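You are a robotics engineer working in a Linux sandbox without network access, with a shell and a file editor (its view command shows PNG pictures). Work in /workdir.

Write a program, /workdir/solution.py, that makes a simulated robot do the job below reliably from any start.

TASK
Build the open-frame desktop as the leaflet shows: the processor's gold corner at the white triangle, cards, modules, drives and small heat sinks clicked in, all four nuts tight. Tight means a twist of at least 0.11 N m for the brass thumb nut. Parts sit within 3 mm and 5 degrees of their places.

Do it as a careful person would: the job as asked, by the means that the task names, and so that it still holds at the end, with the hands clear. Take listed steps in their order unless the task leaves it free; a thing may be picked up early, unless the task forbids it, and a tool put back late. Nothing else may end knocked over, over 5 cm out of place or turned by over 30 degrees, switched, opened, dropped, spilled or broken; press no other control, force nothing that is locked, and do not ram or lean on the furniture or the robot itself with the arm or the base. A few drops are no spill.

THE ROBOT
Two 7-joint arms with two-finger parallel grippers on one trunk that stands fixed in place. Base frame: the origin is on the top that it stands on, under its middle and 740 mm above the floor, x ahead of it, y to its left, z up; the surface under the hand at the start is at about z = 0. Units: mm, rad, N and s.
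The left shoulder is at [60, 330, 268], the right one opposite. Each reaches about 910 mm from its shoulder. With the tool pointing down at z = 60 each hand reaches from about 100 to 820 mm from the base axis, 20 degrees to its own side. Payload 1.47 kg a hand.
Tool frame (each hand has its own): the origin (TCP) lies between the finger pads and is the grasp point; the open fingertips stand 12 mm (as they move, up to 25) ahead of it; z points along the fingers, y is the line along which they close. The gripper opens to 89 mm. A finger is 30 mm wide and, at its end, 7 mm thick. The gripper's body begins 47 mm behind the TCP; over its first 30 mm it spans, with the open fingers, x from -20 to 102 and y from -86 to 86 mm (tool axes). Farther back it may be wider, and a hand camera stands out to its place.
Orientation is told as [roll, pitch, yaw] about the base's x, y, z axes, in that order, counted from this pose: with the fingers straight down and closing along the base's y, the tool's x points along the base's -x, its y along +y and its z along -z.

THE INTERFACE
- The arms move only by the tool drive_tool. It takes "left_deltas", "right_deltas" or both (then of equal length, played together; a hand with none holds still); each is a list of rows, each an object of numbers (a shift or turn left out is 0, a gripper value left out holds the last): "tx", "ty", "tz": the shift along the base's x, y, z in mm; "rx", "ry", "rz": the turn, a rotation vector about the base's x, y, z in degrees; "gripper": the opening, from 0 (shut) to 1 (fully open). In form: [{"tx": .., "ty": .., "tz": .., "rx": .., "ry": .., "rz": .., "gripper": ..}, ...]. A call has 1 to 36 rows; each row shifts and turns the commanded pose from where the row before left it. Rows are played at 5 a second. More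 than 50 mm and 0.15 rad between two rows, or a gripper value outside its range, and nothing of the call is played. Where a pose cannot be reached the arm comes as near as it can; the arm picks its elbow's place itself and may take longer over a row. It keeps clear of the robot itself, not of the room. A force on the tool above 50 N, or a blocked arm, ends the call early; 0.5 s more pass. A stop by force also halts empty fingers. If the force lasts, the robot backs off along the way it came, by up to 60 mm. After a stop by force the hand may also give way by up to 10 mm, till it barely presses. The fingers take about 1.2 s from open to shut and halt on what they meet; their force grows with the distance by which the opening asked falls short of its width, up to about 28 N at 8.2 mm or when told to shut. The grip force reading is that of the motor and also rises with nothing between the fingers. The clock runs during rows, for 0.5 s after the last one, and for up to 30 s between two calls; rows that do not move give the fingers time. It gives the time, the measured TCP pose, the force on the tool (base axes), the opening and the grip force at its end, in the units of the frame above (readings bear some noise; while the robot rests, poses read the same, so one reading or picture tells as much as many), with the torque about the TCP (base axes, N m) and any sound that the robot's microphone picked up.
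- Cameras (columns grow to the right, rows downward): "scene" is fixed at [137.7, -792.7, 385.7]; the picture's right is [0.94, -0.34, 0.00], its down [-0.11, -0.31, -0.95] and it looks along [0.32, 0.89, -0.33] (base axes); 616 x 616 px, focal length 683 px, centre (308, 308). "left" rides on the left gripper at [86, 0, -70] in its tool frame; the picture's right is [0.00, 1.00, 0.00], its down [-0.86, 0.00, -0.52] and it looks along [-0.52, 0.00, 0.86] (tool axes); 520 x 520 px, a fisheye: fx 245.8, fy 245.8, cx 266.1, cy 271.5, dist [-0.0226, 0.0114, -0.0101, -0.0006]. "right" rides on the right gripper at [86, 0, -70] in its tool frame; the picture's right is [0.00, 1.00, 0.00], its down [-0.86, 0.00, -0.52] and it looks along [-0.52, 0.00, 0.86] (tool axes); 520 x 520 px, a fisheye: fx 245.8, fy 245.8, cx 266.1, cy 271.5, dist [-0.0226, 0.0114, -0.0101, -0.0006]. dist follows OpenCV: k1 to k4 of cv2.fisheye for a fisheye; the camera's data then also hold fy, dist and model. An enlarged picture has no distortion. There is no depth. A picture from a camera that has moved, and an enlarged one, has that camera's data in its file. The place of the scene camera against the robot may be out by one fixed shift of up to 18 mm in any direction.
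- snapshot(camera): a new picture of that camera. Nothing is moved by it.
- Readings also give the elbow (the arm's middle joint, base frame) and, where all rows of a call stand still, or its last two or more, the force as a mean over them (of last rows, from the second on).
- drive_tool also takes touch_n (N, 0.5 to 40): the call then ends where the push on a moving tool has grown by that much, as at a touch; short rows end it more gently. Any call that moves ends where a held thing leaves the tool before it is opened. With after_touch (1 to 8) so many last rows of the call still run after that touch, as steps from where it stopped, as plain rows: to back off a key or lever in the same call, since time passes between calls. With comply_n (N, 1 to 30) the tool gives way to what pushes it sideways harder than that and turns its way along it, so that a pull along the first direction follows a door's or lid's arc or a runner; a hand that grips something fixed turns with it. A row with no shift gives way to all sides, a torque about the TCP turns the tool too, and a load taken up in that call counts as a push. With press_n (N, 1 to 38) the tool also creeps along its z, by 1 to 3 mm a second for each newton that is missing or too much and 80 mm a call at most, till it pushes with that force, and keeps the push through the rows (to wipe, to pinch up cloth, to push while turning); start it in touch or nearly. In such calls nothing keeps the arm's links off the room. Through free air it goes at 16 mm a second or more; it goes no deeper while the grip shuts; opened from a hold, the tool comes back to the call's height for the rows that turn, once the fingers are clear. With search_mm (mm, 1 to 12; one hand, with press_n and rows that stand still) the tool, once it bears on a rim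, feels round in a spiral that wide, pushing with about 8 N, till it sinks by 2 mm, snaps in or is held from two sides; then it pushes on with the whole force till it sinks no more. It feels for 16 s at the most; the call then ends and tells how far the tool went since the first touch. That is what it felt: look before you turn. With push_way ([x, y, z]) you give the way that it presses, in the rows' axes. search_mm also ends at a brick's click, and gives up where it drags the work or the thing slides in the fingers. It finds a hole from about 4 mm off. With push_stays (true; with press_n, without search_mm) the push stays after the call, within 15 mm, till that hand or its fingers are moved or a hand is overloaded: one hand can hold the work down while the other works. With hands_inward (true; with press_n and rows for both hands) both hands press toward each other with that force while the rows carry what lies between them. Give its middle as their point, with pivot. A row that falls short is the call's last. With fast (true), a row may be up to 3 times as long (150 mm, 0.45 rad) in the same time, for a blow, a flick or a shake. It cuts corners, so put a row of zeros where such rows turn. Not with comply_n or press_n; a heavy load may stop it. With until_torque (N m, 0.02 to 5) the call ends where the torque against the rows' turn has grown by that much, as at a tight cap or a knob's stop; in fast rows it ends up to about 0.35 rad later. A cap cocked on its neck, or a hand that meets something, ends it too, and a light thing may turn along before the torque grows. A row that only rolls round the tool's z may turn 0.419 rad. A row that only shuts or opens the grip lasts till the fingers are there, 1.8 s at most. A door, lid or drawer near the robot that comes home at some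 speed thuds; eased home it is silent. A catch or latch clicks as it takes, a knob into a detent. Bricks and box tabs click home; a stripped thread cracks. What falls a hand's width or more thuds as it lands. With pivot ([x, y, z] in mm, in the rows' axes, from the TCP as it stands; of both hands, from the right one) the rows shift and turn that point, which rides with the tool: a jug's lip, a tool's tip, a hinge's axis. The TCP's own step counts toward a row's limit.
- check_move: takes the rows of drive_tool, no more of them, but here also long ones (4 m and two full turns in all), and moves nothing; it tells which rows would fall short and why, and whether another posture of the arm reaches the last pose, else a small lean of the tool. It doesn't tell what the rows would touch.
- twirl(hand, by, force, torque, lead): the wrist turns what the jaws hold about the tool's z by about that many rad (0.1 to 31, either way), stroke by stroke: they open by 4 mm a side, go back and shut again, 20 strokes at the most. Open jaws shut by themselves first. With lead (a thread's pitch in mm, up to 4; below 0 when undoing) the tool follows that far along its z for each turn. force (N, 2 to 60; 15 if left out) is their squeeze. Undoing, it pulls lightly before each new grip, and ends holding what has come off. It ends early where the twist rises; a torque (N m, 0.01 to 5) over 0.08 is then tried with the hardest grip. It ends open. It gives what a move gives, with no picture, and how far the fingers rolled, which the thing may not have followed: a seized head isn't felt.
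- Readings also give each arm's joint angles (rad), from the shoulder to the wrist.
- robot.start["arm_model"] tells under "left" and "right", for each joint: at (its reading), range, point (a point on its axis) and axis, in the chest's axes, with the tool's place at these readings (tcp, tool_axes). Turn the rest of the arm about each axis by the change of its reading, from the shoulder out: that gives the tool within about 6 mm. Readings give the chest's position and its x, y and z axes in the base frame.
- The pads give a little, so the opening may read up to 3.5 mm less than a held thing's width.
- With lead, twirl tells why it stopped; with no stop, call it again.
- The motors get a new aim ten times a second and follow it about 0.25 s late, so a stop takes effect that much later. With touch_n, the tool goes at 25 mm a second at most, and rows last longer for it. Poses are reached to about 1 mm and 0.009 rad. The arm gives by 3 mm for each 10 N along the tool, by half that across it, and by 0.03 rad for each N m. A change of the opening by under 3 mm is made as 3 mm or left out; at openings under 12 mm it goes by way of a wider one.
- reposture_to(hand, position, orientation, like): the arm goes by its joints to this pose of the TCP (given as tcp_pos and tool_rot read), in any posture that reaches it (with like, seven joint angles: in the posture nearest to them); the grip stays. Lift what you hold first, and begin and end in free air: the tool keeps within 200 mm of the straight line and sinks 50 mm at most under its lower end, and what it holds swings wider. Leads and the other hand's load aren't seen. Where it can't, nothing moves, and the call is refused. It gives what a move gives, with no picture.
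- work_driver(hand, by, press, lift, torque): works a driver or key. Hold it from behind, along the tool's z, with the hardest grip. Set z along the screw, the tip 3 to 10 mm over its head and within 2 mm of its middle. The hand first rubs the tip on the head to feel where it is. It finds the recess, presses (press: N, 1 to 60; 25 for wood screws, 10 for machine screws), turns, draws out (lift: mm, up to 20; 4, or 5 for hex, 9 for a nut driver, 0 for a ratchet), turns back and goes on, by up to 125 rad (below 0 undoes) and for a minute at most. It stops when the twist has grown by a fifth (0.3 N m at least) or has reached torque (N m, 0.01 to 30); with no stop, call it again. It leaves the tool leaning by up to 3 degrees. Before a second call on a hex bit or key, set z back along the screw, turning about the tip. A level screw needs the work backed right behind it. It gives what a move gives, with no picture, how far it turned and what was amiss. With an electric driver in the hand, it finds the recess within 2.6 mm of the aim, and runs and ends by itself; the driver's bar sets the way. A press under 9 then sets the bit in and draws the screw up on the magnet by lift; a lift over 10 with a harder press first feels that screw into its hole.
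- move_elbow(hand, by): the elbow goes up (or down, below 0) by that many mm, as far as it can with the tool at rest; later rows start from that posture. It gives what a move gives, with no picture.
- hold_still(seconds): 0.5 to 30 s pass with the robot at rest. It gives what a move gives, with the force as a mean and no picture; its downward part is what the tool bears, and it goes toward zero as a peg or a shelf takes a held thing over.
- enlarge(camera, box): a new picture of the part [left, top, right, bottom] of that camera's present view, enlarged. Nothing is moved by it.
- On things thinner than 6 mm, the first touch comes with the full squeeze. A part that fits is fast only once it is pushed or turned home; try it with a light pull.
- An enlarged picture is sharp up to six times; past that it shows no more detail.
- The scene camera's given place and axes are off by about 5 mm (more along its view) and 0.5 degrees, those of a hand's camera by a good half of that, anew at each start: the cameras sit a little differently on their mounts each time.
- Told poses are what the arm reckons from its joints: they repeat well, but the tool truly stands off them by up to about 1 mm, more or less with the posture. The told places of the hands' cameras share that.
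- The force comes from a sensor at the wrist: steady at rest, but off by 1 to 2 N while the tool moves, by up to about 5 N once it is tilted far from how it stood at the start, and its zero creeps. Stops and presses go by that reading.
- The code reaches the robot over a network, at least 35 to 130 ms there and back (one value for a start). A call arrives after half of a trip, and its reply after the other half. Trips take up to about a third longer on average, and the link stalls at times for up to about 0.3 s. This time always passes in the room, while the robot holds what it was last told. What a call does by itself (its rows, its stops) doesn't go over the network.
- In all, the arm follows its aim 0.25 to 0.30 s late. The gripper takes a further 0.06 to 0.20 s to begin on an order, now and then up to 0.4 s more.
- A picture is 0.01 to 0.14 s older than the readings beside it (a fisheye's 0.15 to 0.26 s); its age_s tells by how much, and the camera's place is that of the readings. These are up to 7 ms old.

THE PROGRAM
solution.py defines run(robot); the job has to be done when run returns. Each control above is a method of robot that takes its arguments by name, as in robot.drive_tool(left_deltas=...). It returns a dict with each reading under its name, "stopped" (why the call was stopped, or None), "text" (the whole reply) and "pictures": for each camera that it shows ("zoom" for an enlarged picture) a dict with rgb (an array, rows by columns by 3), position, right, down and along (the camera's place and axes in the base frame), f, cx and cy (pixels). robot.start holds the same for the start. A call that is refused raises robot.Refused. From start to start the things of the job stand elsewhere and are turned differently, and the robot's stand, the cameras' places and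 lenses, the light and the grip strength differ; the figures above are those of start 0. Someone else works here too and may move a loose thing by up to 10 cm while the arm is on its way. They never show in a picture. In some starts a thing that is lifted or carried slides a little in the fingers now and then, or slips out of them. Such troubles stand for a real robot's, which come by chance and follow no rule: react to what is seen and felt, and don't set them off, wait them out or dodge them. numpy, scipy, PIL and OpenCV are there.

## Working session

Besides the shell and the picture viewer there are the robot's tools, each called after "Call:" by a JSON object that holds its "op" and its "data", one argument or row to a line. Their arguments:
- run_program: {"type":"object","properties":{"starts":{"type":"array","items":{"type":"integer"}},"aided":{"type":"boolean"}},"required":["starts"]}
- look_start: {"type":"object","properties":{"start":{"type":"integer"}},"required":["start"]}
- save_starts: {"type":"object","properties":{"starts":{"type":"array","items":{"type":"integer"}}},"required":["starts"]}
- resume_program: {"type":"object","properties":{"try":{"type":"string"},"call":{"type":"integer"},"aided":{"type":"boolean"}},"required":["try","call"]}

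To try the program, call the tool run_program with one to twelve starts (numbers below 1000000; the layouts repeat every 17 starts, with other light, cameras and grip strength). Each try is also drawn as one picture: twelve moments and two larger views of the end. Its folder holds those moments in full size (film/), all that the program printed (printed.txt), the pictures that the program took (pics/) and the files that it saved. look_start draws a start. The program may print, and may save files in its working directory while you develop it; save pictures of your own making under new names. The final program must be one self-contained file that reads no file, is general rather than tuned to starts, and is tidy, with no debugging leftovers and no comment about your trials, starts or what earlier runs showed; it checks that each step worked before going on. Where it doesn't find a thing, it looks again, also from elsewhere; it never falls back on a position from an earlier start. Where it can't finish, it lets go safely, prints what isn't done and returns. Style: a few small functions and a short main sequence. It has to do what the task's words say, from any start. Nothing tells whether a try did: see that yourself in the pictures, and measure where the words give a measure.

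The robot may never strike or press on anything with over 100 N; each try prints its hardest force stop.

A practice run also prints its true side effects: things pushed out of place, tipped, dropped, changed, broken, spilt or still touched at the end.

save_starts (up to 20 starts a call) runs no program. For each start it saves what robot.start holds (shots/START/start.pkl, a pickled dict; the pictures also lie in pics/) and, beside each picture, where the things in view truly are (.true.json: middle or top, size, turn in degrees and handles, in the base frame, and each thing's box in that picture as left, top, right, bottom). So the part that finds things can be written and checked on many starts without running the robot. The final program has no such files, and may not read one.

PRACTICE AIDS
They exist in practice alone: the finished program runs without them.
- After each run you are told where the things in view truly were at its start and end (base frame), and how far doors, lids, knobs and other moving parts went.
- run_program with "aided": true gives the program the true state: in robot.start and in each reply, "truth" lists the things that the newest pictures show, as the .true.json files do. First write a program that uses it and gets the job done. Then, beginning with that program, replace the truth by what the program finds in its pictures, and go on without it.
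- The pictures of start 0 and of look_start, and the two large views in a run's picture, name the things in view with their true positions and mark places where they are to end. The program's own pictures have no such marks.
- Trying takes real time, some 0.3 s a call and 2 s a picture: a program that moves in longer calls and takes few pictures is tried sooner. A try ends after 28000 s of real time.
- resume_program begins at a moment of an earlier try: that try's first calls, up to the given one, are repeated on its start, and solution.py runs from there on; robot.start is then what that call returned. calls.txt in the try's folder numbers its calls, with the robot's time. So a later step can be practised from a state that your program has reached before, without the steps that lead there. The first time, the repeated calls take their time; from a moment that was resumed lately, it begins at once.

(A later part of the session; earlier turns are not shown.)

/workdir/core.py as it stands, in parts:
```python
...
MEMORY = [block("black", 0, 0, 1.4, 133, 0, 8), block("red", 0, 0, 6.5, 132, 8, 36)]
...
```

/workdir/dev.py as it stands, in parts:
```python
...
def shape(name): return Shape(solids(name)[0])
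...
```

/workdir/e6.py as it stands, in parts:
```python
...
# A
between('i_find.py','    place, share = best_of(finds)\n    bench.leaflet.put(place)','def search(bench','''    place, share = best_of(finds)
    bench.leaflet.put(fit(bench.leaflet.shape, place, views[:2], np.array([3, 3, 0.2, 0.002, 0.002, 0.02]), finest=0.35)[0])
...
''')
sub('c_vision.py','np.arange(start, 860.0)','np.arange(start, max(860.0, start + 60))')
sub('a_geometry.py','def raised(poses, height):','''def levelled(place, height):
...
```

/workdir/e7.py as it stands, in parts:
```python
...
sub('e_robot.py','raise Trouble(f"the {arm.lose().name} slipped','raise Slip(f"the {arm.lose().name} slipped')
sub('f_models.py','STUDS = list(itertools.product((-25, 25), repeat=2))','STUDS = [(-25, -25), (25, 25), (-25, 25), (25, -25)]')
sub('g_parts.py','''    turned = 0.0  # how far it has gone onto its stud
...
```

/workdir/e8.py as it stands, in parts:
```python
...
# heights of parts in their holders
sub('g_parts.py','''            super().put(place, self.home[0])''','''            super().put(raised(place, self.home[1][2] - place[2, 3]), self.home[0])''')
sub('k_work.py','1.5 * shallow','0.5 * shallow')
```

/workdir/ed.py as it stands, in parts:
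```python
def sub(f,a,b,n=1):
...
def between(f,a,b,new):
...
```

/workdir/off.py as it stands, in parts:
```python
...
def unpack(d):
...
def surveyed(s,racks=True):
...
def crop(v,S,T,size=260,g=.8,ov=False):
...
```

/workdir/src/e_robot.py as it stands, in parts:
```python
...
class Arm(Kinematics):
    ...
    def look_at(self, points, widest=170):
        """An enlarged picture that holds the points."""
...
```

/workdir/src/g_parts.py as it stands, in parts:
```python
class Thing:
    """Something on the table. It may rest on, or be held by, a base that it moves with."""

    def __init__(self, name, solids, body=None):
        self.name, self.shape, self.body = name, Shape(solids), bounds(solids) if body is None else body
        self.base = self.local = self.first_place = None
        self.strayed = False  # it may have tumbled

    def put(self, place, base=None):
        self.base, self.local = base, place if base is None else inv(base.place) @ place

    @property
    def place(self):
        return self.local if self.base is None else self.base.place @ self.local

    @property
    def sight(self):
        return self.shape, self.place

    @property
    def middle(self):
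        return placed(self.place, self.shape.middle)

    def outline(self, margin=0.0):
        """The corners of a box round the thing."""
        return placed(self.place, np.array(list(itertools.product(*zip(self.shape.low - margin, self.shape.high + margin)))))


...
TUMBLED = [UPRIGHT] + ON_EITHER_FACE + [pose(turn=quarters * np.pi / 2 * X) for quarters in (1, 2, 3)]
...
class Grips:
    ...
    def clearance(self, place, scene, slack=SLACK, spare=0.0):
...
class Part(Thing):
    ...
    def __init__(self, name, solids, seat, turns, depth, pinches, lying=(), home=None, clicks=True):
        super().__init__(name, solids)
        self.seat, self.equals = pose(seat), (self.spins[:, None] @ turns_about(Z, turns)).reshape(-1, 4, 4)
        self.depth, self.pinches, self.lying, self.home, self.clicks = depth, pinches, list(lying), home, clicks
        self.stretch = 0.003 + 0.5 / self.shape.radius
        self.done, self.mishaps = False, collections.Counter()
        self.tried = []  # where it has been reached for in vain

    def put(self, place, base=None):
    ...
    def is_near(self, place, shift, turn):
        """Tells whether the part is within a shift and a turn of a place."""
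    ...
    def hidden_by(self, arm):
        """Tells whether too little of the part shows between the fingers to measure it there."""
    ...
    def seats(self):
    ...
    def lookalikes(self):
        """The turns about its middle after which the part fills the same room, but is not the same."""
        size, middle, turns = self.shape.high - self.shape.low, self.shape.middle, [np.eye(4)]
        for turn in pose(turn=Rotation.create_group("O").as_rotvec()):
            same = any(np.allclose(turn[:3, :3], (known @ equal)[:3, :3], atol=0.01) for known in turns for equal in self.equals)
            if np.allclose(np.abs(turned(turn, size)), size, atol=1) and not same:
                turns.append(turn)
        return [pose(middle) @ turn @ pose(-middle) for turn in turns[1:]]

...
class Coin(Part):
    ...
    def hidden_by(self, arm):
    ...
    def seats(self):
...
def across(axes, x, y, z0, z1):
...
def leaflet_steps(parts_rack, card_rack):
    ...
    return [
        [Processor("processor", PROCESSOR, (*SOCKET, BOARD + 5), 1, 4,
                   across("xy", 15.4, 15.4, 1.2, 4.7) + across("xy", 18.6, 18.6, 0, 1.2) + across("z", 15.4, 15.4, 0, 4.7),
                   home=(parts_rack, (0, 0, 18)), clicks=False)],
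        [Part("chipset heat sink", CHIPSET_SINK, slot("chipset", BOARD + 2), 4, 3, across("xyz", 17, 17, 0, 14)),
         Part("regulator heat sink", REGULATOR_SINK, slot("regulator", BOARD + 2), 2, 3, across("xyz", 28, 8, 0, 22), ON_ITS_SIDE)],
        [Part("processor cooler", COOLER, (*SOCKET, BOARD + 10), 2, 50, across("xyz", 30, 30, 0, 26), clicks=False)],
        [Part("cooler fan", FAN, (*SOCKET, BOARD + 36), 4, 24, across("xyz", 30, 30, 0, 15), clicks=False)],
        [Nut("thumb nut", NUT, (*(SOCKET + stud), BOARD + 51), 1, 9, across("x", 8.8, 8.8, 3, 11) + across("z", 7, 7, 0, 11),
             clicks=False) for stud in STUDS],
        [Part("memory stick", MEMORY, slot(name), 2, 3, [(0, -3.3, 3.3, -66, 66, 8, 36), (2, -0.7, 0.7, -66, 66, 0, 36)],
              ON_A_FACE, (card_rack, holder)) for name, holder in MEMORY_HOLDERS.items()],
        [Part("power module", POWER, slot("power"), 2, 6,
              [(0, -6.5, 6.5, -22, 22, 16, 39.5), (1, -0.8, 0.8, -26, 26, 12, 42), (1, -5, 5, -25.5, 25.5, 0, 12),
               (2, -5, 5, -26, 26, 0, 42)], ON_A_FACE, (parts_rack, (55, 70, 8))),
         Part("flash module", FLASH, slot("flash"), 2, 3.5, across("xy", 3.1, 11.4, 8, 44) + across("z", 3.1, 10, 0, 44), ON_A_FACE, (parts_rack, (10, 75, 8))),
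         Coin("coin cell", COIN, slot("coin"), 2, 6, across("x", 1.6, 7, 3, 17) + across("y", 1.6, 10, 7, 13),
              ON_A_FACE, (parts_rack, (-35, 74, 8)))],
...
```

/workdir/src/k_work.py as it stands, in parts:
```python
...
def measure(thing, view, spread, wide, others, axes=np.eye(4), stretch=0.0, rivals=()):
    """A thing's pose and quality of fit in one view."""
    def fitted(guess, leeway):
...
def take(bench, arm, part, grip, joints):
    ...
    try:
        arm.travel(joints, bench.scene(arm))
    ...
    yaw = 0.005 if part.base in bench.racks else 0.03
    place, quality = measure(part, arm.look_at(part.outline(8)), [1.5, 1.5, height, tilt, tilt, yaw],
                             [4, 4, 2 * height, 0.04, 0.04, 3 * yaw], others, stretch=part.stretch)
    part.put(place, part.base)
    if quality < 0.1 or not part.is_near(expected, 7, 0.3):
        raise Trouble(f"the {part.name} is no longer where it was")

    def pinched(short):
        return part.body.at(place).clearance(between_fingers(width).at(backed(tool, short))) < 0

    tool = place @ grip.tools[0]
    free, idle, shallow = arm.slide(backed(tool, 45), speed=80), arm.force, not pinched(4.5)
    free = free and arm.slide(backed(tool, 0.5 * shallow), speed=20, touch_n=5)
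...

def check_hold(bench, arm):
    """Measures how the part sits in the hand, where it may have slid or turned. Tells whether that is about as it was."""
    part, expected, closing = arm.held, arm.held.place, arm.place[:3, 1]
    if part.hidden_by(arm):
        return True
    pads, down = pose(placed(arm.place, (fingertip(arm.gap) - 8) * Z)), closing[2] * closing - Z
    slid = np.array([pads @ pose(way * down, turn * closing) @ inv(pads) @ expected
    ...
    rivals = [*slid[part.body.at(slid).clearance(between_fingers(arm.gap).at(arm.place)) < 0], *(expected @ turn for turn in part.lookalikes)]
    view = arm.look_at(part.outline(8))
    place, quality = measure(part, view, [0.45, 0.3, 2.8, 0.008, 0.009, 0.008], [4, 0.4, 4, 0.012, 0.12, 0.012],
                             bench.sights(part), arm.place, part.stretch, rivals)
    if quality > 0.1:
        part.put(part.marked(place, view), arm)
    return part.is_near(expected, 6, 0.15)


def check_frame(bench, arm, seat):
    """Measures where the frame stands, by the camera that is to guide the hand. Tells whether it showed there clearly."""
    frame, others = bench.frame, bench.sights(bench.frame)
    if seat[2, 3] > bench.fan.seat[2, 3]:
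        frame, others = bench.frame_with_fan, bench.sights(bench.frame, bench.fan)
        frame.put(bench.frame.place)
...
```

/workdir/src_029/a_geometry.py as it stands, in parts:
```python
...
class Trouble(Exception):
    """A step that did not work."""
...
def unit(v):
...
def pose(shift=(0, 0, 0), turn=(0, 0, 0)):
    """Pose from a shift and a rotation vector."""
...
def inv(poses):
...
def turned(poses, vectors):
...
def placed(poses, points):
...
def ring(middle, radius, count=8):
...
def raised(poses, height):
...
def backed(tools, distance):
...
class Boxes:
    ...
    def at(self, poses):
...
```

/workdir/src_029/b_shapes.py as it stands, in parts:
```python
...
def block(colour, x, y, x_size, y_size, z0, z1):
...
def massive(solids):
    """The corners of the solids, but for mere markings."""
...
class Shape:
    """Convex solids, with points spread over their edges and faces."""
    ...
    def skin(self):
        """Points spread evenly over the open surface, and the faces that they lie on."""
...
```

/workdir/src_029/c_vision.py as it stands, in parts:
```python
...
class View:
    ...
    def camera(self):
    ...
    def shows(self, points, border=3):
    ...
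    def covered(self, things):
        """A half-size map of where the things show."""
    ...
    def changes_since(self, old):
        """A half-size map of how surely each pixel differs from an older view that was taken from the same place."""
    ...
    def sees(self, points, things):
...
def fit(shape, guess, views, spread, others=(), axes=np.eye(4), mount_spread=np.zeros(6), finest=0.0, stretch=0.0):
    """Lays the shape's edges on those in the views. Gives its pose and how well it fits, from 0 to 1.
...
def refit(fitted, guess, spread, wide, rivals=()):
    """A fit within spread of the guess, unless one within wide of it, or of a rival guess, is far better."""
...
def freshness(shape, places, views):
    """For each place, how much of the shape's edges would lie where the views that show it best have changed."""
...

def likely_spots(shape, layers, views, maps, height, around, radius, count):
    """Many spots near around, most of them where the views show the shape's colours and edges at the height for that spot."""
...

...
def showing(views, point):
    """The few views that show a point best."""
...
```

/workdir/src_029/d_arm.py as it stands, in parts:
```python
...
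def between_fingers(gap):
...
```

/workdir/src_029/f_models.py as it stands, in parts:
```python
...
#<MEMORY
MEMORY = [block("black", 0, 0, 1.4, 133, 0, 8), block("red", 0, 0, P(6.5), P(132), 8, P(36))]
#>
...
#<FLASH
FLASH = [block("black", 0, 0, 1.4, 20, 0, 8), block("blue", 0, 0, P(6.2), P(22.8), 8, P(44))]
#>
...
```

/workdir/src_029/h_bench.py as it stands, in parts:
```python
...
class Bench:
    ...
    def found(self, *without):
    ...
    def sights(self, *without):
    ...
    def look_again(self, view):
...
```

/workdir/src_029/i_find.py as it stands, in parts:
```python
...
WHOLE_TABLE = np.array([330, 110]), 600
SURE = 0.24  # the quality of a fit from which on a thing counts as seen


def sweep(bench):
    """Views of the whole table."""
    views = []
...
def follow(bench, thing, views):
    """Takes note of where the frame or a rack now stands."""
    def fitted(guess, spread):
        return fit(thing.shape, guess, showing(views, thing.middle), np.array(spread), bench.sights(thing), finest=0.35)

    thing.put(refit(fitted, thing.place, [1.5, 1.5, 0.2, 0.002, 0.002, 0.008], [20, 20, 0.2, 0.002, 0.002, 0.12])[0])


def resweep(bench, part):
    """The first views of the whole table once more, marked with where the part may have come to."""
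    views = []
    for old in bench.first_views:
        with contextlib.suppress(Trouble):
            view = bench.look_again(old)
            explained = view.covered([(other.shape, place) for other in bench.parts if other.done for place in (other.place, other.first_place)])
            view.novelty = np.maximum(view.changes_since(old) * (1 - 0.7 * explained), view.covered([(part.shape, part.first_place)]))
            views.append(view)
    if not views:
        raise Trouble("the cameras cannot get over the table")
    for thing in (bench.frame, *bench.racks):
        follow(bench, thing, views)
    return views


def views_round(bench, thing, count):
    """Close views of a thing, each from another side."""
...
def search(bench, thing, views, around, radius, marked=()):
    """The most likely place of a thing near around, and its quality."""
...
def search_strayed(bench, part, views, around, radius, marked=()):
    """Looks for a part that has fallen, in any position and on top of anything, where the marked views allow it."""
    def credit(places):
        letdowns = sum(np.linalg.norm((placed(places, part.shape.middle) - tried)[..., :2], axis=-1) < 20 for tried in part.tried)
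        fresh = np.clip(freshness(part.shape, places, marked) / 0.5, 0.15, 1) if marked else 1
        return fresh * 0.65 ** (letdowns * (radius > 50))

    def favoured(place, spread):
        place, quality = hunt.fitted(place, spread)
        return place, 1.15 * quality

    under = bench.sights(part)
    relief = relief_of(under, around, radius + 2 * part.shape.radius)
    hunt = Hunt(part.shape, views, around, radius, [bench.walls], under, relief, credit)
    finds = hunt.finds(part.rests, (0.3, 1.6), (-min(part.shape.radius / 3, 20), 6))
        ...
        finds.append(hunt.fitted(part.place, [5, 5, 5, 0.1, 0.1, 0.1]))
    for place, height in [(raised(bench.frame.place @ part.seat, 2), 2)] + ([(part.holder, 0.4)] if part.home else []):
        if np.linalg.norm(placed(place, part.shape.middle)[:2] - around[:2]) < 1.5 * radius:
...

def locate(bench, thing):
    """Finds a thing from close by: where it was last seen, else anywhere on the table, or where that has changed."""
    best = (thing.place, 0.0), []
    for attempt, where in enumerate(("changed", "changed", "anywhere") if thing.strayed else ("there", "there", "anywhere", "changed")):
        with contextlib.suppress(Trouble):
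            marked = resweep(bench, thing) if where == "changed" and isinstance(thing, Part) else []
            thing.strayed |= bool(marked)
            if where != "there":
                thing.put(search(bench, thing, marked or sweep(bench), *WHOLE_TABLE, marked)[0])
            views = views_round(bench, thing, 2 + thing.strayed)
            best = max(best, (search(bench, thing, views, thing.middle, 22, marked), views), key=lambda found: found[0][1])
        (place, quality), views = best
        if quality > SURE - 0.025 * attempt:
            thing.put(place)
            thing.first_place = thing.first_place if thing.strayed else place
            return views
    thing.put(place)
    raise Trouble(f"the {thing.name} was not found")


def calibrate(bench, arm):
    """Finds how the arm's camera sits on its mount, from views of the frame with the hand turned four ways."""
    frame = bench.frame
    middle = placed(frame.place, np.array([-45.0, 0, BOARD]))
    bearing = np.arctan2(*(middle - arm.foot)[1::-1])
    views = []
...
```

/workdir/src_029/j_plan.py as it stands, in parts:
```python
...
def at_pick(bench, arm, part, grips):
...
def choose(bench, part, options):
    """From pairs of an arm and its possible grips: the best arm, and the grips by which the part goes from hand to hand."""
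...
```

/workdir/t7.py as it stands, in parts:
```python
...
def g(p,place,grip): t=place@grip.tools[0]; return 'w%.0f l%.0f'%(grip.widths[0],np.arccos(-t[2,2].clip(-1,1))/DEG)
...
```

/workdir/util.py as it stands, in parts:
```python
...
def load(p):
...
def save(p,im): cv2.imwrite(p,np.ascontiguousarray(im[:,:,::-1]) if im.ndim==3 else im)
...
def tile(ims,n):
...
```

View /workdir/v/a.png

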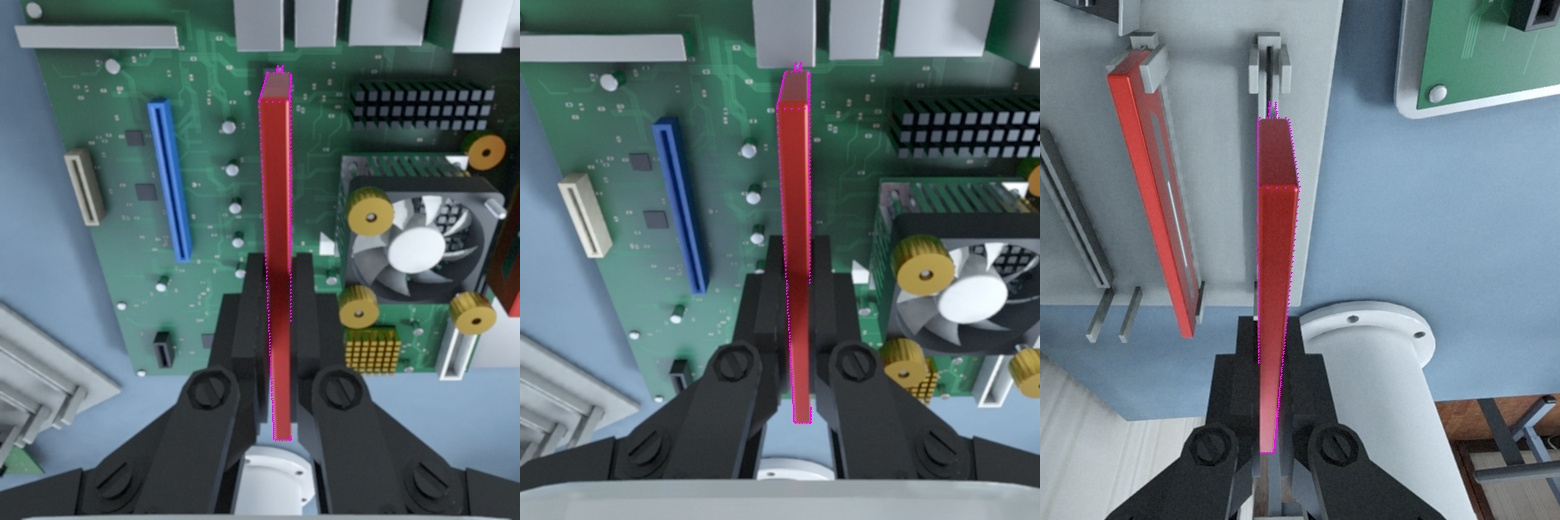

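```bash
cd /workdir && export OMP_NUM_THREADS=1 OPENBLAS_NUM_THREADS=1; python3 - <<'E'
from off import *
import re
ims=[]; S=Shape(MEMORY)
for f in sorted(glob.glob('runs/0[12][0-9]_*/stray_*.pkl')):
    if os.path.getsize(f)>4e6: continue
    d=pickle.load(open(f,'rb'))
    if d['k'] in(9,10) and d['radius']<50 and abs(d['out'][0][2,0])>.7:
        print(f,d['out'][1]); ims.append(crop(unpack(d['views'][0]),S,d['out'][0],420))
        if len(ims)==3: break
if not ims:
    for s in (0,5,9):
        B,V=surveyed(s); from t7 import found; B=found(s); p=B.parts[9]
        v=max([v for v in V if v.shows(p.outline()).all()],key=lambda v:abs(unit(placed(inv(p.place),v.camera[:3,3]))[0])); ims.append(crop(v,S,p.place,420))
save('v/a.png',tile(ims,3))
E
```

```text
runs/019_start45/stray_852.pkl 0.3471658870522404
runs/019_start45/stray_870.pkl 0.3132208158565997
runs/019_start45/stray_915.pkl 0.35367491106451693
```

View /workdir/v/a.png

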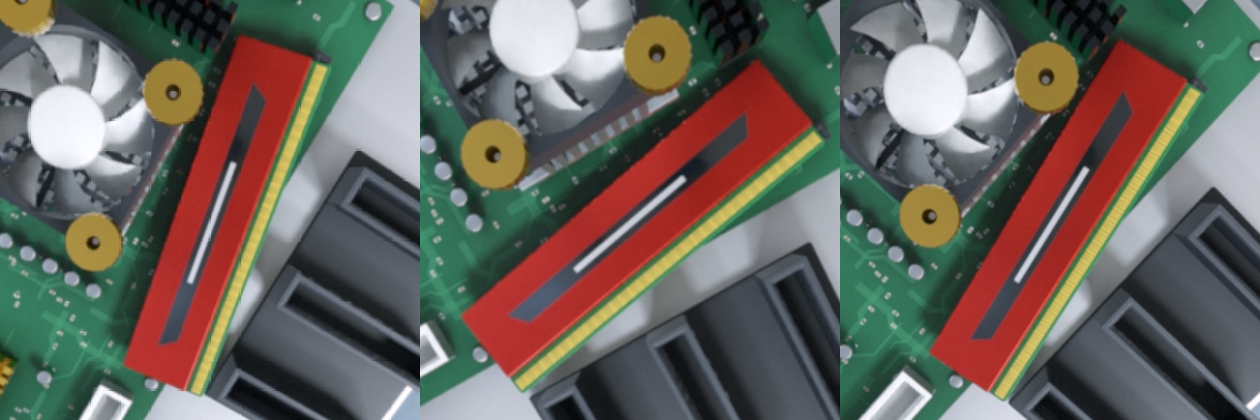

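```bash
cd /workdir && export OMP_NUM_THREADS=1 OPENBLAS_NUM_THREADS=1; cat > e9.py <<'E'
from ed import *
# models
sub('f_models.py','MEMORY = [block("black", 0, 0, 1.4, 133, 0, 8), block("red", 0, 0, P(6.5), P(132), 8, P(36))]',
'''MEMORY = [block("green", 0, 0, 1.4, 133, 0, 8), block("gold", 0, 0, 1.5, 131, 1.2, 5.4), block("red", 0, 0, 6.5, 132, 8, 36),
          block("steel", 0, 0, 6.6, 90, 18.8, 25.2)]''')
sub('f_models.py','FLASH = [block("black", 0, 0, 1.4, 20, 0, 8), ','FLASH = [block("green", 0, 0, 1.4, 20, 0, 8), block("gold", 0, 0, 1.5, 18, 1.2, 5.4), ')
# parts
sub('g_parts.py','''        self.strayed = False  # it may have tumbled
''','''        self.strayed = False  # it may have tumbled
        self.tried = []  # where it has been looked or reached for in vain
''')
sub('g_parts.py','''        self.tried = []  # where it has been reached for in vain
''','')
sub('g_parts.py','''        """The turns about its middle after which the part fills the same room, but is not the same."""
        size, middle, turns = self.shape.high - self.shape.low, self.shape.middle, [np.eye(4)]
''','''        """The turns about the middle of its bulk after which the part fills about the same room, but is not the same."""
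        bulk = max(massive(self.shape.solids), key=lambda rings: np.ptp(rings, axis=(0, 1)).prod())
        size, middle, turns = self.shape.high - self.shape.low, bulk.mean((0, 1)), [np.eye(4)]
''')
sub('g_parts.py','''    @property
    def holder(self):
        return self.home[0]''','''    @property
    def topples(self):
        """Whether its foot is too thin to stand on."""
        return np.ptp(self.shape.corners[self.shape.corners[:, 2] < 1, 0]) < 2

    @property
    def holder(self):
        return self.home[0]''')
sub('g_parts.py','''across("x", 8.8, 8.8, 3, 11) + across("z", 7, 7, 0, 11),
             clicks=False)''','''
             across("x", 8.8, 1, 3, 11) + across("x", 4.5, 1, 0, 2.7) + across("z", 7, 7, 0, 11), clicks=False)''')
sub('g_parts.py','1, 9, \n','1, 9,\n')
sub('g_parts.py','across("y", 1.6, 10, 7, 13)','across("y", 1.6, 10, 9, 11)')
# finding
between('i_find.py','    def fitted(guess, spread):\n        return fit(thing.shape, guess, showing(views, thing.middle)','def resweep','''    def fitted(guess, spread):
        return fit(thing.shape, guess, showing(views, thing.middle), np.array(spread), bench.sights(thing), finest=0.35)

    spreads = [1.5, 1.5, 0.2, 0.002, 0.002, 0.008], [20, 20, 0.2, 0.002, 0.002, 0.12]
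    place, quality = refit(fitted, thing.place, *spreads)
    if quality < SURE:
        shoves = pose(ring(thing.middle, 30, 6)[:, None], np.array([[-0.25], [0], [0.25]]) * Z) @ pose(-thing.middle)
        place = refit(fitted, thing.place, *spreads, shoves.reshape(-1, 4, 4) @ thing.place)[0]
    thing.put(place)


''')
between('i_find.py','def resweep','def views_round','''def resweep(bench, part):
    """The first views of the whole table once more, marked with where the part may have come to."""
    views = []
    for old in bench.first_views:
        with contextlib.suppress(Trouble):
            view = bench.look_again(old)
            explained = view.covered([(other.shape, place) for other in bench.parts if other.done for place in (other.place, other.first_place)])
            view.novelty = np.maximum(view.changes_since(old) * (1 - 0.7 * explained), view.covered([(part.shape, part.first_place)]))
            views.append(view)
    if not views:
        raise Trouble("the cameras cannot get over the table")
    return views


''')
between('i_find.py','''    def credit(places):
        letdowns''','    def favoured','''    def credit(places):
        middles = placed(places, part.shape.middle)
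        letdowns = sum(np.linalg.norm((middles - tried)[..., :2], axis=-1) < 20 for tried in part.tried)
        fresh = np.clip(freshness(part.shape, places, marked) / 0.5, 0.15, 1) if marked else 0.55 if part.strayed else 1
        propped = np.any([np.linalg.norm(middles - placed(berth, part.shape.middle), axis=-1) < 8 for berth, _ in berths], 0)
        return fresh * (0.65 if radius > 50 else 0.92) ** letdowns * np.where(propped, 1, steadiness(part.shape, places))

''')
sub('i_find.py','''    under = bench.sights(part)
    relief''','''    under = bench.sights(part)
    berths = [(raised(bench.frame.place @ part.seat, 2), 2)] + ([(part.holder, 0.4)] if part.home else [])
    relief''')
sub('i_find.py','for place, height in [(raised(bench.frame.place @ part.seat, 2), 2)] + ([(part.holder, 0.4)] if part.home else []):','for place, height in berths:')
between('i_find.py','def locate','def calibrate','''def locate(bench, thing):
    """Finds a thing from close by: where it was last seen, else anywhere on the table, or where that has changed."""
    best = (thing.place, 0.0), []
    for where, needed in FALLEN_SEARCHES if thing.strayed else SEARCHES:
        with contextlib.suppress(Trouble):
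            marked = resweep(bench, thing) if where == "changed" and isinstance(thing, Part) else []
            thing.strayed |= bool(marked)
            if where != "there":
                views = marked or sweep(bench)
                for stand in (bench.frame, *bench.racks) if isinstance(thing, Part) else ():
                    follow(bench, stand, views)
                thing.put(search(bench, thing, views, *WHOLE_TABLE, marked)[0])
            views = views_round(bench, thing, 2 + thing.strayed)
            best = max(best, (search(bench, thing, views, thing.middle, 22, marked), views), key=lambda found: found[0][1])
        (place, quality), views = best
        if quality > needed:
            thing.put(place)
            thing.first_place = thing.first_place if thing.strayed else place
            return views
        thing.tried += [thing.middle] * (where != "there")
    thing.put(place)
    raise Trouble(f"the {thing.name} was not found")


''')
sub('i_find.py','''counts as seen
''','''counts as seen
# Where a thing is looked for, and how good the best fit so far must then be.
SEARCHES = [("there", SURE), ("there", 0.215), ("anywhere", 0.19), ("changed", 0.165)]
FALLEN_SEARCHES = [("there", SURE), ("changed", 0.33), ("changed", 0.26), ("anywhere", 0.2)]
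''')
sub('c_vision.py','def likely_spots','''def steadiness(shape, places):
    """For each place, from 1 down to a half as the shape would stand ever taller on an ever narrower foot."""
    spread = turned(places, places[..., :3, :3] @ np.cov(shape.skin[0].T))
    return np.clip(2.2 * np.sqrt(np.linalg.eigvalsh(spread[..., :2, :2])[..., 0] / spread[..., 2, 2]), 0.5, 1)


def likely_spots''')
# work
sub('k_work.py','''    place, quality = measure(part, arm.look_at(part.outline(8)), [1.5, 1.5, height, tilt, tilt, yaw],
                             [4, 4, 2 * height, 0.04, 0.04, 3 * yaw], others, stretch=part.stretch)
    part.put(place, part.base)
    if quality < 0.1 or not part.is_near(expected, 7, 0.3):
        raise Trouble(f"the {part.name} is no longer where it was")

    def pinched(short):
        return part.body.at(place).clearance(between_fingers(width).at(backed(tool, short))) < 0

    tool = place @ grip.tools[0]
''','''    view = arm.look_at(part.outline(8))
    if view.sees(placed(expected, part.shape.skin[0][:200]), others).mean() > 0.15:
        place, quality = measure(part, view, [1.5, 1.5, height, tilt, tilt, yaw], [4, 4, 2 * height, 0.04, 0.04, 3 * yaw],
                                 others, stretch=part.stretch)
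        part.put(place, part.base)
        if quality < 0.1 or not part.is_near(expected, 7, 0.3):
            raise Trouble(f"the {part.name} is no longer where it was")

    def pinched(short):
        return part.body.at(part.place).clearance(between_fingers(width).at(backed(tool, short))) < 0

    tool = part.place @ grip.tools[0]
''')
sub('k_work.py','def check_hold','''def squared(arm):
    """The held part's place with the faces that lie nearly flat on the pads lying quite so."""
    part, closing = arm.held, arm.place[:3, 1]
    normal = max([*part.place[:3, :3].T, *-part.place[:3, :3].T], key=closing.dot)
    turn = np.cross(normal, closing) * (normal @ closing > np.cos(0.06))
    return pose(part.middle, turn) @ pose(-part.middle) @ part.place


def check_hold''')
sub('k_work.py','''    part, expected, closing = arm.held, arm.held.place, arm.place[:3, 1]
    if part.hidden_by(arm):
        return True
''','''    part, expected, closing = arm.held, squared(arm), arm.place[:3, 1]
    if part.hidden_by(arm):
        return True
    part.put(expected, arm)
''')
sub('k_work.py','[0.45, 0.3, 2.8, 0.008, 0.009, 0.008], [4, 0.4, 4, 0.012, 0.12, 0.012]','[0.45, 0.3, 2.8, 0.003, 0.009, 0.006], [4, 0.4, 4, 0.004, 0.12, 0.008]')
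E
python3 e9.py; python3 build.py; python3 - <<'E'
from off import *
from t7 import found
B=found(0)
for p in B.parts[5:6]+B.parts[13:14]:
    G=p.grips; print(p.name,len(G.costs),{float(w):(int((G.widths==w).sum()),round(float(G.costs[G.widths==w].min()),2)) for w in np.unique(G.widths)})
print([(p.name,bool(p.topples),len(p.lookalikes)) for p in B.parts])
for p in B.parts: print(p.name[:6],steadiness(p.shape,np.array(TUMBLED)).round(2),end='; ')
E
```

```text
thumb nut 21392 {11.0: (3632, 0.29), 17.6: (17760, 0.63)}
coin cell 18824 {3.2: (3632, 0.29), 20.0: (15192, 1.16)}
[('processor', False, 7), ('chipset heat sink', False, 1), ('regulator heat sink', False, 1), ('processor cooler', False, 3), ('cooler fan', False, 1), ('thumb nut', False, 1), ('thumb nut', False, 1), ('thumb nut', False, 1), ('thumb nut', False, 1), ('memory stick', True, 1), ('memory stick', True, 1), ('power module', False, 1), ('flash module', True, 1), ('coin cell', False, 0), ('network card', True, 3), ('graphics card', True, 3), ('orange disk drive', False, 1), ('teal disk drive', False, 1), ('purple disk drive', False, 1)]
proces [1.  0.5 0.5 0.5 1.  0.5]; chipse [1. 1. 1. 1. 1. 1.]; regula [1.   0.68 0.68 1.   1.   1.  ]; proces [1. 1. 1. 1. 1. 1.]; cooler [1.   0.79 0.79 0.78 1.   0.78]; thumb  [1. 1. 1. 1. 1. 1.]; thumb  [1. 1. 1. 1. 1. 1.]; thumb  [1. 1. 1. 1. 1. 1.]; thumb  [1. 1. 1. 1. 1. 1.]; memory [0.53 1.   1.   0.5  0.53 0.5 ]; memory [0.52 1.   1.   0.5  0.52 0.5 ]; power  [0.67 1.   1.   0.56 0.67 0.56]; flash  [0.5  1.   1.   0.75 0.5  0.75]; coin c [0.57 1.   1.   0.58 0.57 0.58]; networ [0.51 1.   1.   0.5  0.51 0.5 ]; graphi [0.77 1.   1.   0.5  0.77 0.5 ]; orange [0.5 0.5 0.5 1.  0.5 1. ]; teal d [0.5 0.5 0.5 1.  0.5 1. ]; purple [0.5 0.5 0.5 1.  0.5 1. ]; 
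```

```bash
cd /workdir && export OMP_NUM_THREADS=1 OPENBLAS_NUM_THREADS=1; python3 - <<'E'
from ed import *
sub('g_parts.py','across("x", 4.5, 1, 0, 2.7)','across("x", 4.5, 1, -0.4, 2.6)')
E
python3 build.py; cat > t42.py <<'E'
from off import *
from t7 import found
import time,sys
def d(g): return 'w%.0f o%s z%s c%.1f'%(g.widths[0],g.tools[0,:3,3].round(1),g.tools[0,:3,2].round(2),g.costs[0])
B=found(3)
for p in B.parts[:5]: p.put(B.frame.place@p.seats[0],B.frame)
for k in (5,13):
    p=B.parts[k]; G=p.grips; print(p.name,{float(w):(int((G.widths==w).sum()),round(float(G.costs[G.widths==w].min()),2)) for w in np.unique(G.widths)})
    xy=B.parts[5].middle*[1,1,0] if k==5 else B.parts[6].middle*[1,1,0]+[35,0,0]
    for rest in p.rests:
        T=pose(xy,.7*Z)@rest; T=raised(T,-placed(T,p.shape.corners)[:,2].min()); p.put(T); p.strayed=True; t0=time.time()
        try:
            arm,ch=choose(B,p,[(a,at_pick(B,a,p,G)[0]) for a in B.arms]); print(' up',rest[2,:3].round(),arm.side,*map(d,ch),'%.0fs'%(time.time()-t0))
        except Trouble as e: print(' up',rest[2,:3].round(),e)
E
python3 t42.py
```

```text
thumb nut {9.0: (84, 2.58), 11.0: (3632, 0.29), 17.6: (17760, 0.63)}
 up [0. 0. 1.] right w18 o[-0. -0. 30.] z[ 0.  0. -1.] c1.7 4s
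 up [-1.  0.  0.] right w18 o[-21.9   0.   20.9] z[ 0.5  -0.   -0.87] c4.8 16s
 up [ 0.  0. -1.] left w18 o[  0.    2.6 -21.5] z[ 0.   -0.5   0.87] c4.1 w18 o[-0.  0. 30.] z[ 0. -0. -1.] c9.4 27s
coin cell {3.2: (3632, 0.29), 20.0: (15192, 1.15)}
 up [0. 0. 1.] left w3 o[ 0.   0.  35.5] z[ 0. -0. -1.] c1.3 3s
 up [-1.  0.  0.] no grip gets the coin cell into its place
```

```bash
cd /workdir && export OMP_NUM_THREADS=1 OPENBLAS_NUM_THREADS=1; grep -h "choose coin" runs/0[12][0-9]_*/dev.txt | grep "(20.0\|(2[01]\." | cut -c1-200 | sort | uniq -c | sort -rn | head -8; for f in runs/0[12][0-9]_*/dev.txt; do awk '/===== 13/,/===== 14/' $f | grep -q "choose coin.*\[(20.0" && { echo $f; awk '/===== 13/,/===== 14/' $f | grep "SAY\|RESULT" | tr '\n' ';' | sed 's/SAY coin cell: the//g' | cut -c1-300; echo; }; done
```

```text
      2 choose coin cell left [(20.0, [0.0, 0.0, 35.0], [0.0, 0.0, -1.0], 4.3)] (0.2s)
      1 choose coin cell right [(20.0, [5.0, 0.0, 38.0], [0.26, 0.0, -0.97], 5.4)] (0.4s)
      1 choose coin cell right [(20.0, [16.0, 0.0, -15.0], [0.0, 0.0, 1.0], 5.5)] (0.5s)
      1 choose coin cell right [(20.0, [-4.0, 0.0, 35.0], [0.0, 0.0, -1.0], 3.9)] (0.4s)
      1 choose coin cell right [(20.0, [-16.0, 0.0, 35.0], [0.0, 0.0, -1.0], 6.1)] (0.2s)
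      1 choose coin cell left [(20.0, [12.0, 0.0, 35.0], [0.0, 0.0, -1.0], 4.5)] (0.3s)
      1 choose coin cell left [(20.0, [0.0, 0.0, 35.0], [0.0, 0.0, -1.0], 4.9)] (0.2s)
      1 choose coin cell left [(20.0, [0.0, 0.0, 35.0], [0.0, 0.0, -1.0], 4.4)] (0.2s)
runs/018_start44/dev.txt
 coin cell is no longer where it was; fingers missed the coin cell; coin cell is no longer where it was; fingers missed the coin cell; coin cell is no longer where it was; fingers missed the coin cell; coin cell is no longer where it was;RESULT False;

runs/019_start43/dev.txt
 coin cell slipped out of the fingers;SAY coin cell: no grip gets the coin cell into its place;SAY coin cell: no grip gets the coin cell into its place; fingers missed the coin cell;SAY coin cell: no grip gets the coin cell into its place;SAY coin cell: no grip gets the coin cell into its place;SAY 

runs/023_start59/dev.txt
 fingers missed the coin cell; fingers missed the coin cell; fingers missed the coin cell; coin cell is no longer where it was; fingers missed the coin cell; coin cell is no longer where it was; coin cell is no longer where it was; fingers missed the coin cell; fingers missed the coin cell;RESULT Fa

runs/029_start85/dev.txt
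 fingers missed the coin cell; fingers missed the coin cell; fingers missed the coin cell; coin cell is no longer where it was; fingers missed the coin cell; fingers missed the coin cell; coin cell is no longer where it was; fingers missed the coin cell; fingers missed the coin cell;RESULT False;
```

```bash
cd /workdir && for f in runs/02[369]_*/dev.txt; do s=$(grep "SAY.*slipped" $f | sed 's/SAY //; s/:.*//' | tr '\n' ','); [ -n "$s" ] && echo "${f:5:11} $s"; done; ls -d runs/02[369]_* | wc -l; awk '/===== 6 /{n++} n==1' runs/029_start85/dev.txt | grep -v "repos\|hold_\|follow\|STATE\|truth" | cut -c1-200 | sed -n 1,60p
```

```text
023_start52 processor,thumb nut,graphics card,
023_start53 processor,thumb nut,thumb nut,thumb nut,thumb nut,
023_start56 regulator heat sink,thumb nut,
023_start61 processor,
026_start66 chipset heat sink,
026_start69 processor,
026_start72 thumb nut,network card,
026_start75 processor cooler,memory stick,
026_start76 memory stick,
029_start77 processor,regulator heat sink,
029_start81 network card,
029_start85 thumb nut,thumb nut,
029_start86 graphics card,
36
===== 6 thumb nut
search thumb nut r22 q0.86 at [352.4, -105.4, 5.7] up [0.0, 0.0, 1.0] err  (1.6s)
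choose thumb nut left [(17.6, [0.0, 0.0, 30.0], [0.0, 0.0, -1.0], 1.2)] (4.5s)
  525 t980 drive l 1x{gripper: 0.29} {} -> [331.9, 330.4, 622.2] F [0.9, 0.7, 1.1] g 24.8 
  fit take #529 q0.60 d [-1.26, -0.33, 0.01] [-0.4, -0.3, -1.0] f1478 err 
  530 t985 drive l 2x{tx: -1.57, ty: 0.1, tz: -19.99, rx: -0.36, ry: -0.27, rz: -0.96} {} -> [350.6, -105.1, 74.7] F [0.4, 0.4, 0.5] g 24.8 
  531 t988 drive l 12x{tx: 0.21, ty: -0.28, tz: -45.0} {touch_n: 5} -> [350.5, -105.2, 30.9] F [0.2, 0.6, 0.8] g 24.8 
  532 t989 drive l 1x{gripper: 0.0} {} -> [350.5, -105.3, 30.9] F [0.5, 0.4, 0.8] g 17.5 
  533 t991 drive l 5x{tx: -0.55, ty: 0.3, tz: 22.71, rx: 0.04, ry: -0.1, rz: -0.08} {touch_n: np.float64(14.8)} -> [350.4, -104.5, 53.1] F [0.2, 0.5, 0.5] g 17.5 
  534 t992 drive l 3x{tz: 38.0} {} -> [349.8, -104.9, 91.2] F [0.4, 0.5, 0.7] g 0.0 {'stopped': ' the held thing left the tool; the commanded pose is no'}
SAY thumb nut: the thumb nut slipped out of the fingers
  537 t998 drive l 1x{gripper: 1.0} {} -> [169.4, 435.8, 312.1] F [0.3, 0.7, 0.5] g 88.9 
search thumb nut r600 q0.77 at [353.9, -80.7, 5.8] up [0.0, 0.0, -1.0] err  (14.3s)
search thumb nut r22 q0.92 at [354.1, -80.1, 6.1] up [0.0, 0.01, -1.0] err  (7.4s)
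choose thumb nut left [(17.6, [-6.0, -10.0, -19.0], [0.13, 0.22, 0.97], 2.4), (17.6, [3.0, 6.0, 31.0], [-0.13, -0.22, -0.97], 7.4)] (28.7s)
  593 t1108 drive l 1x{gripper: 0.29} {} -> [331.4, 330.3, 622.2] F [0.7, 1.1, 1.1] g 25.5 
  fit take #597 q0.52 d [-1.37, -0.34, 0.27] [1.2, 0.9, -0.1] f1480 err 
  598 t1115 drive l 2x{tx: -1.5, ty: 3.43, tz: -19.59, rx: 1.22, ry: 0.9, rz: -0.06} {} -> [359.8, -104.3, 74.1] F [0.3, 0.8, 0.6] g 25.5 
  599 t1118 drive l 12x{tx: -3.27, ty: 12.64, tz: -43.06} {touch_n: 5} -> [356.0, -91.4, 31.1] F [0.3, 0.8, 0.6] g 25.5 
  600 t1120 drive l 1x{gripper: 0.0} {} -> [356.4, -93.1, 33.6] F [0.8, 0.1, 4.6] g 0.0 
  601 t1122 drive l 1x{gripper: 0.29} {} -> [356.2, -92.9, 33.6] F [0.4, 1.1, 0.1] g 25.9 
  602 t1124 drive l 4x{tx: 5.43, ty: -19.43, tz: 64.97, rx: 0.32, ry: 0.07, rz: 0.19} {} -> [360.7, -111.4, 95.4] F [0.2, 1.2, 0.5] g 25.9 
take TROUBLE the fingers missed the thumb nut
SAY thumb nut: the fingers missed the thumb nut
  605 t1130 drive l 1x{gripper: 1.0} {} -> [169.4, 435.7, 312.3] F [0.3, 0.7, 0.7] g 88.9 
search thumb nut r600 q0.51 at [352.8, -80.4, 5.9] up [0.0, 0.0, -1.0] err  (17.8s)
search thumb nut r22 q0.90 at [353.3, -79.8, 6.1] up [0.0, 0.0, -1.0] err  (7.6s)
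choose thumb nut right [(17.6, [1.0, 2.0, -21.0], [-0.25, -0.43, 0.87], 3.0), (17.6, [0.0, 0.0, 33.0], [0.0, 0.0, -1.0], 7.8)] (33.2s)
  660 t1237 drive r 1x{gripper: 0.29} {} -> [386.8, -33.6, 178.8] F [0.7, -0.5, -0.4] g 25.2 
  fit take #663 q0.00 d [0.0, 0.0, 0.0] [0.0, 0.0, 0.0] f1460 err 
take TROUBLE the thumb nut is no longer where it was
SAY thumb nut: the thumb nut is no longer where it was
  695 t1286 drive r 1x{gripper: 1.0} {} -> [135.4, -156.3, 315.4] F [0.8, -0.1, -0.7] g 88.5 
search thumb nut r600 q0.34 at [353.0, -80.2, 5.8] up [0.0, 0.0, -1.0] err  (14.1s)
search thumb nut r22 q0.87 at [353.3, -79.7, 6.1] up [0.0, 0.0, -1.0] err  (7.6s)
choose thumb nut left [(17.6, [11.0, 0.0, -19.0], [-0.26, 0.0, 0.97], 2.9), (17.6, [-7.0, 0.0, 31.0], [0.26, 0.0, -0.97], 7.9)] (29.8s)
  723 t1362 drive l 1x{gripper: 0.29} {} -> [332.1, 330.2, 622.5] F [0.8, 1.1, 0.7] g 25.9 
  fit take #727 q0.49 d [-1.54, -0.08, 0.06] [1.5, -0.6, 0.5] f1480 err 
  728 t1369 drive l 2x{tx: -1.56, ty: 3.29, tz: -19.9, rx: 1.51, ry: -0.62, rz: 0.5} {} -> [348.6, -104.3, 74.3] F [0.5, 0.6, 0.3] g 25.9 
  729 t1372 drive l 12x{tx: 1.52, ty: 12.8, tz: -43.11} {touch_n: 5} -> [349.7, -91.0, 30.8] F [0.4, 0.9, 0.3] g 25.9 
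  730 t1374 drive l 1x{gripper: 0.0} {} -> [349.6, -91.0, 30.8] F [0.4, 0.7, 0.7] g 17.1 
  731 t1375 drive l 5x{tx: -0.85, ty: 0.53, tz: 22.27, rx: -0.03, ry: 0.03, rz: 0.08} {touch_n: np.float64(14.9)} -> [349.6, -90.9, 53.1] F [0.5, 0.8, -0.2] g 17.1 
  732 t1376 drive l 3x{tz: 38.0} {} -> [348.9, -90.3, 90.9] F [0.6, 0.7, -0.1] g 17.1 
  fit check_hold #734 q0.50 d [0.01, 0.66, -0.09] [-0.1, -0.5, -0.1] f1418 err 
choose thumb nut left [(18.1, [11.0, -1.0, -19.0], [-0.25, 0.0, 0.97], 0.0), (17.6, [-7.0, 0.0, 31.0], [0.26, 0.0, -0.97], 5.0)] (2.5s)
     UNLIKE [-0.31, 0.16, 0.0, 2.58, 1.14, 1.59, -1.31] [0.46, 0.15, -0.01, 2.15, 0.32, 1.39, -0.85] from [0.94, 0.26, 0.04, 1.72, -0.2, 1.39, -0.62]
SAY thumb nut: the thumb nut slipped out of the fingers
  738 t1390 drive l 1x{gripper: 1.0} {} -> [168.9, 435.3, 312.4] F [0.3, 0.6, 0.3] g 88.9 
search thumb nut r600 q0.44 at [412.6, 156.5, 35.1] up [-0.89, 0.27, 0.37] err  (14.6s)
search thumb nut r22 q0.50 at [413.0, 158.6, 31.2] up [-0.98, 0.19, -0.05] err  (8.8s)
choose thumb nut right [(17.6, [-28.0, 0.0, -9.0], [1.0, 0.0, 0.0], 4.0), (17.6, [11.0, 0.0, 33.0], [-0.26, 0.0, -0.97], 9.2)] (5.2s)
  795 t1491 drive r 1x{gripper: 0.29} {} -> [332.7, -329.9, 622.1] F [0.3, 0.5, -0.5] g 25.2 
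  fit take #799 q0.28 d [0.96, -0.27, 0.39] [0.4, 0.1, -1.1] f1487 err 
  800 t1498 drive r 2x{tx: 5.33, ty: -0.73, tz: -19.1, rx: 0.36, ry: 0.09, rz: -1.08} {} -> [403.6, 173.0, 104.2] F [-0.1, 0.1, -0.7] g 25.2 
  801 t1501 drive r 12x{tx: 8.88, ty: -0.33, tz: -44.11} {touch_n: 5} -> [412.9, 172.1, 59.4] F [0.1, 0.4, -0.8] g 25.2 
  802 t1503 drive r 1x{gripper: 0.0} {} -> [412.6, 174.3, 63.6] F [0.0, -0.1, 0.0] g 0.0 {'stopped': ' the held thing left the tool; the commanded pose is no'}
  803 t1504 drive r 1x{gripper: 0.29} {} -> [412.7, 174.2, 63.4] F [0.0, 0.2, -0.6] g 25.9 
  804 t1506 drive r 4x{tx: -13.1, ty: 0.44, tz: 63.44} {} -> [399.0, 175.2, 127.0] F [0.4, 0.2, -1.1] g 25.9 
take TROUBLE the fingers missed the thumb nut
SAY thumb nut: the fingers missed the thumb nut
```

```bash
cd /workdir && export OMP_NUM_THREADS=1 OPENBLAS_NUM_THREADS=1; python3 - <<'E'
from ed import *
sub('g_parts.py','across("x", 8.8, 1, 3, 11)','across("x", 8.8, 1, 5, 11)')
sub('g_parts.py','across("y", 1.6, 10, 9, 11)','across("y", 2.4, 10, 9, 11)')
E
python3 build.py; python3 t42.py
```

```text
thumb nut {9.0: (84, 2.58), 11.0: (3632, 0.29), 17.6: (17544, 0.87)}
 up [0. 0. 1.] right w18 o[-0. -0. 30.] z[ 0.  0. -1.] c1.7 4s
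 up [-1.  0.  0.] right w18 o[-21.4   0.   21.1] z[ 0.5  -0.   -0.87] c4.8 16s
 up [ 0.  0. -1.] left w18 o[  0.    2.2 -19.7] z[ 0.   -0.5   0.87] c4.4 w18 o[-0.  0. 33.] z[ 0. -0. -1.] c10.5 26s
coin cell {3.2: (3632, 0.29), 20.0: (16944, 0.87)}
 up [0. 0. 1.] left w3 o[ 0.   0.  35.5] z[ 0. -0. -1.] c1.3 3s
 up [-1.  0.  0.] left w20 o[-24.4   0.   10. ] z[ 1. -0. -0.] c3.7 w20 o[21.6 -9.3 26.1] z[-0.26  0.48 -0.84] c11.6 12s
```

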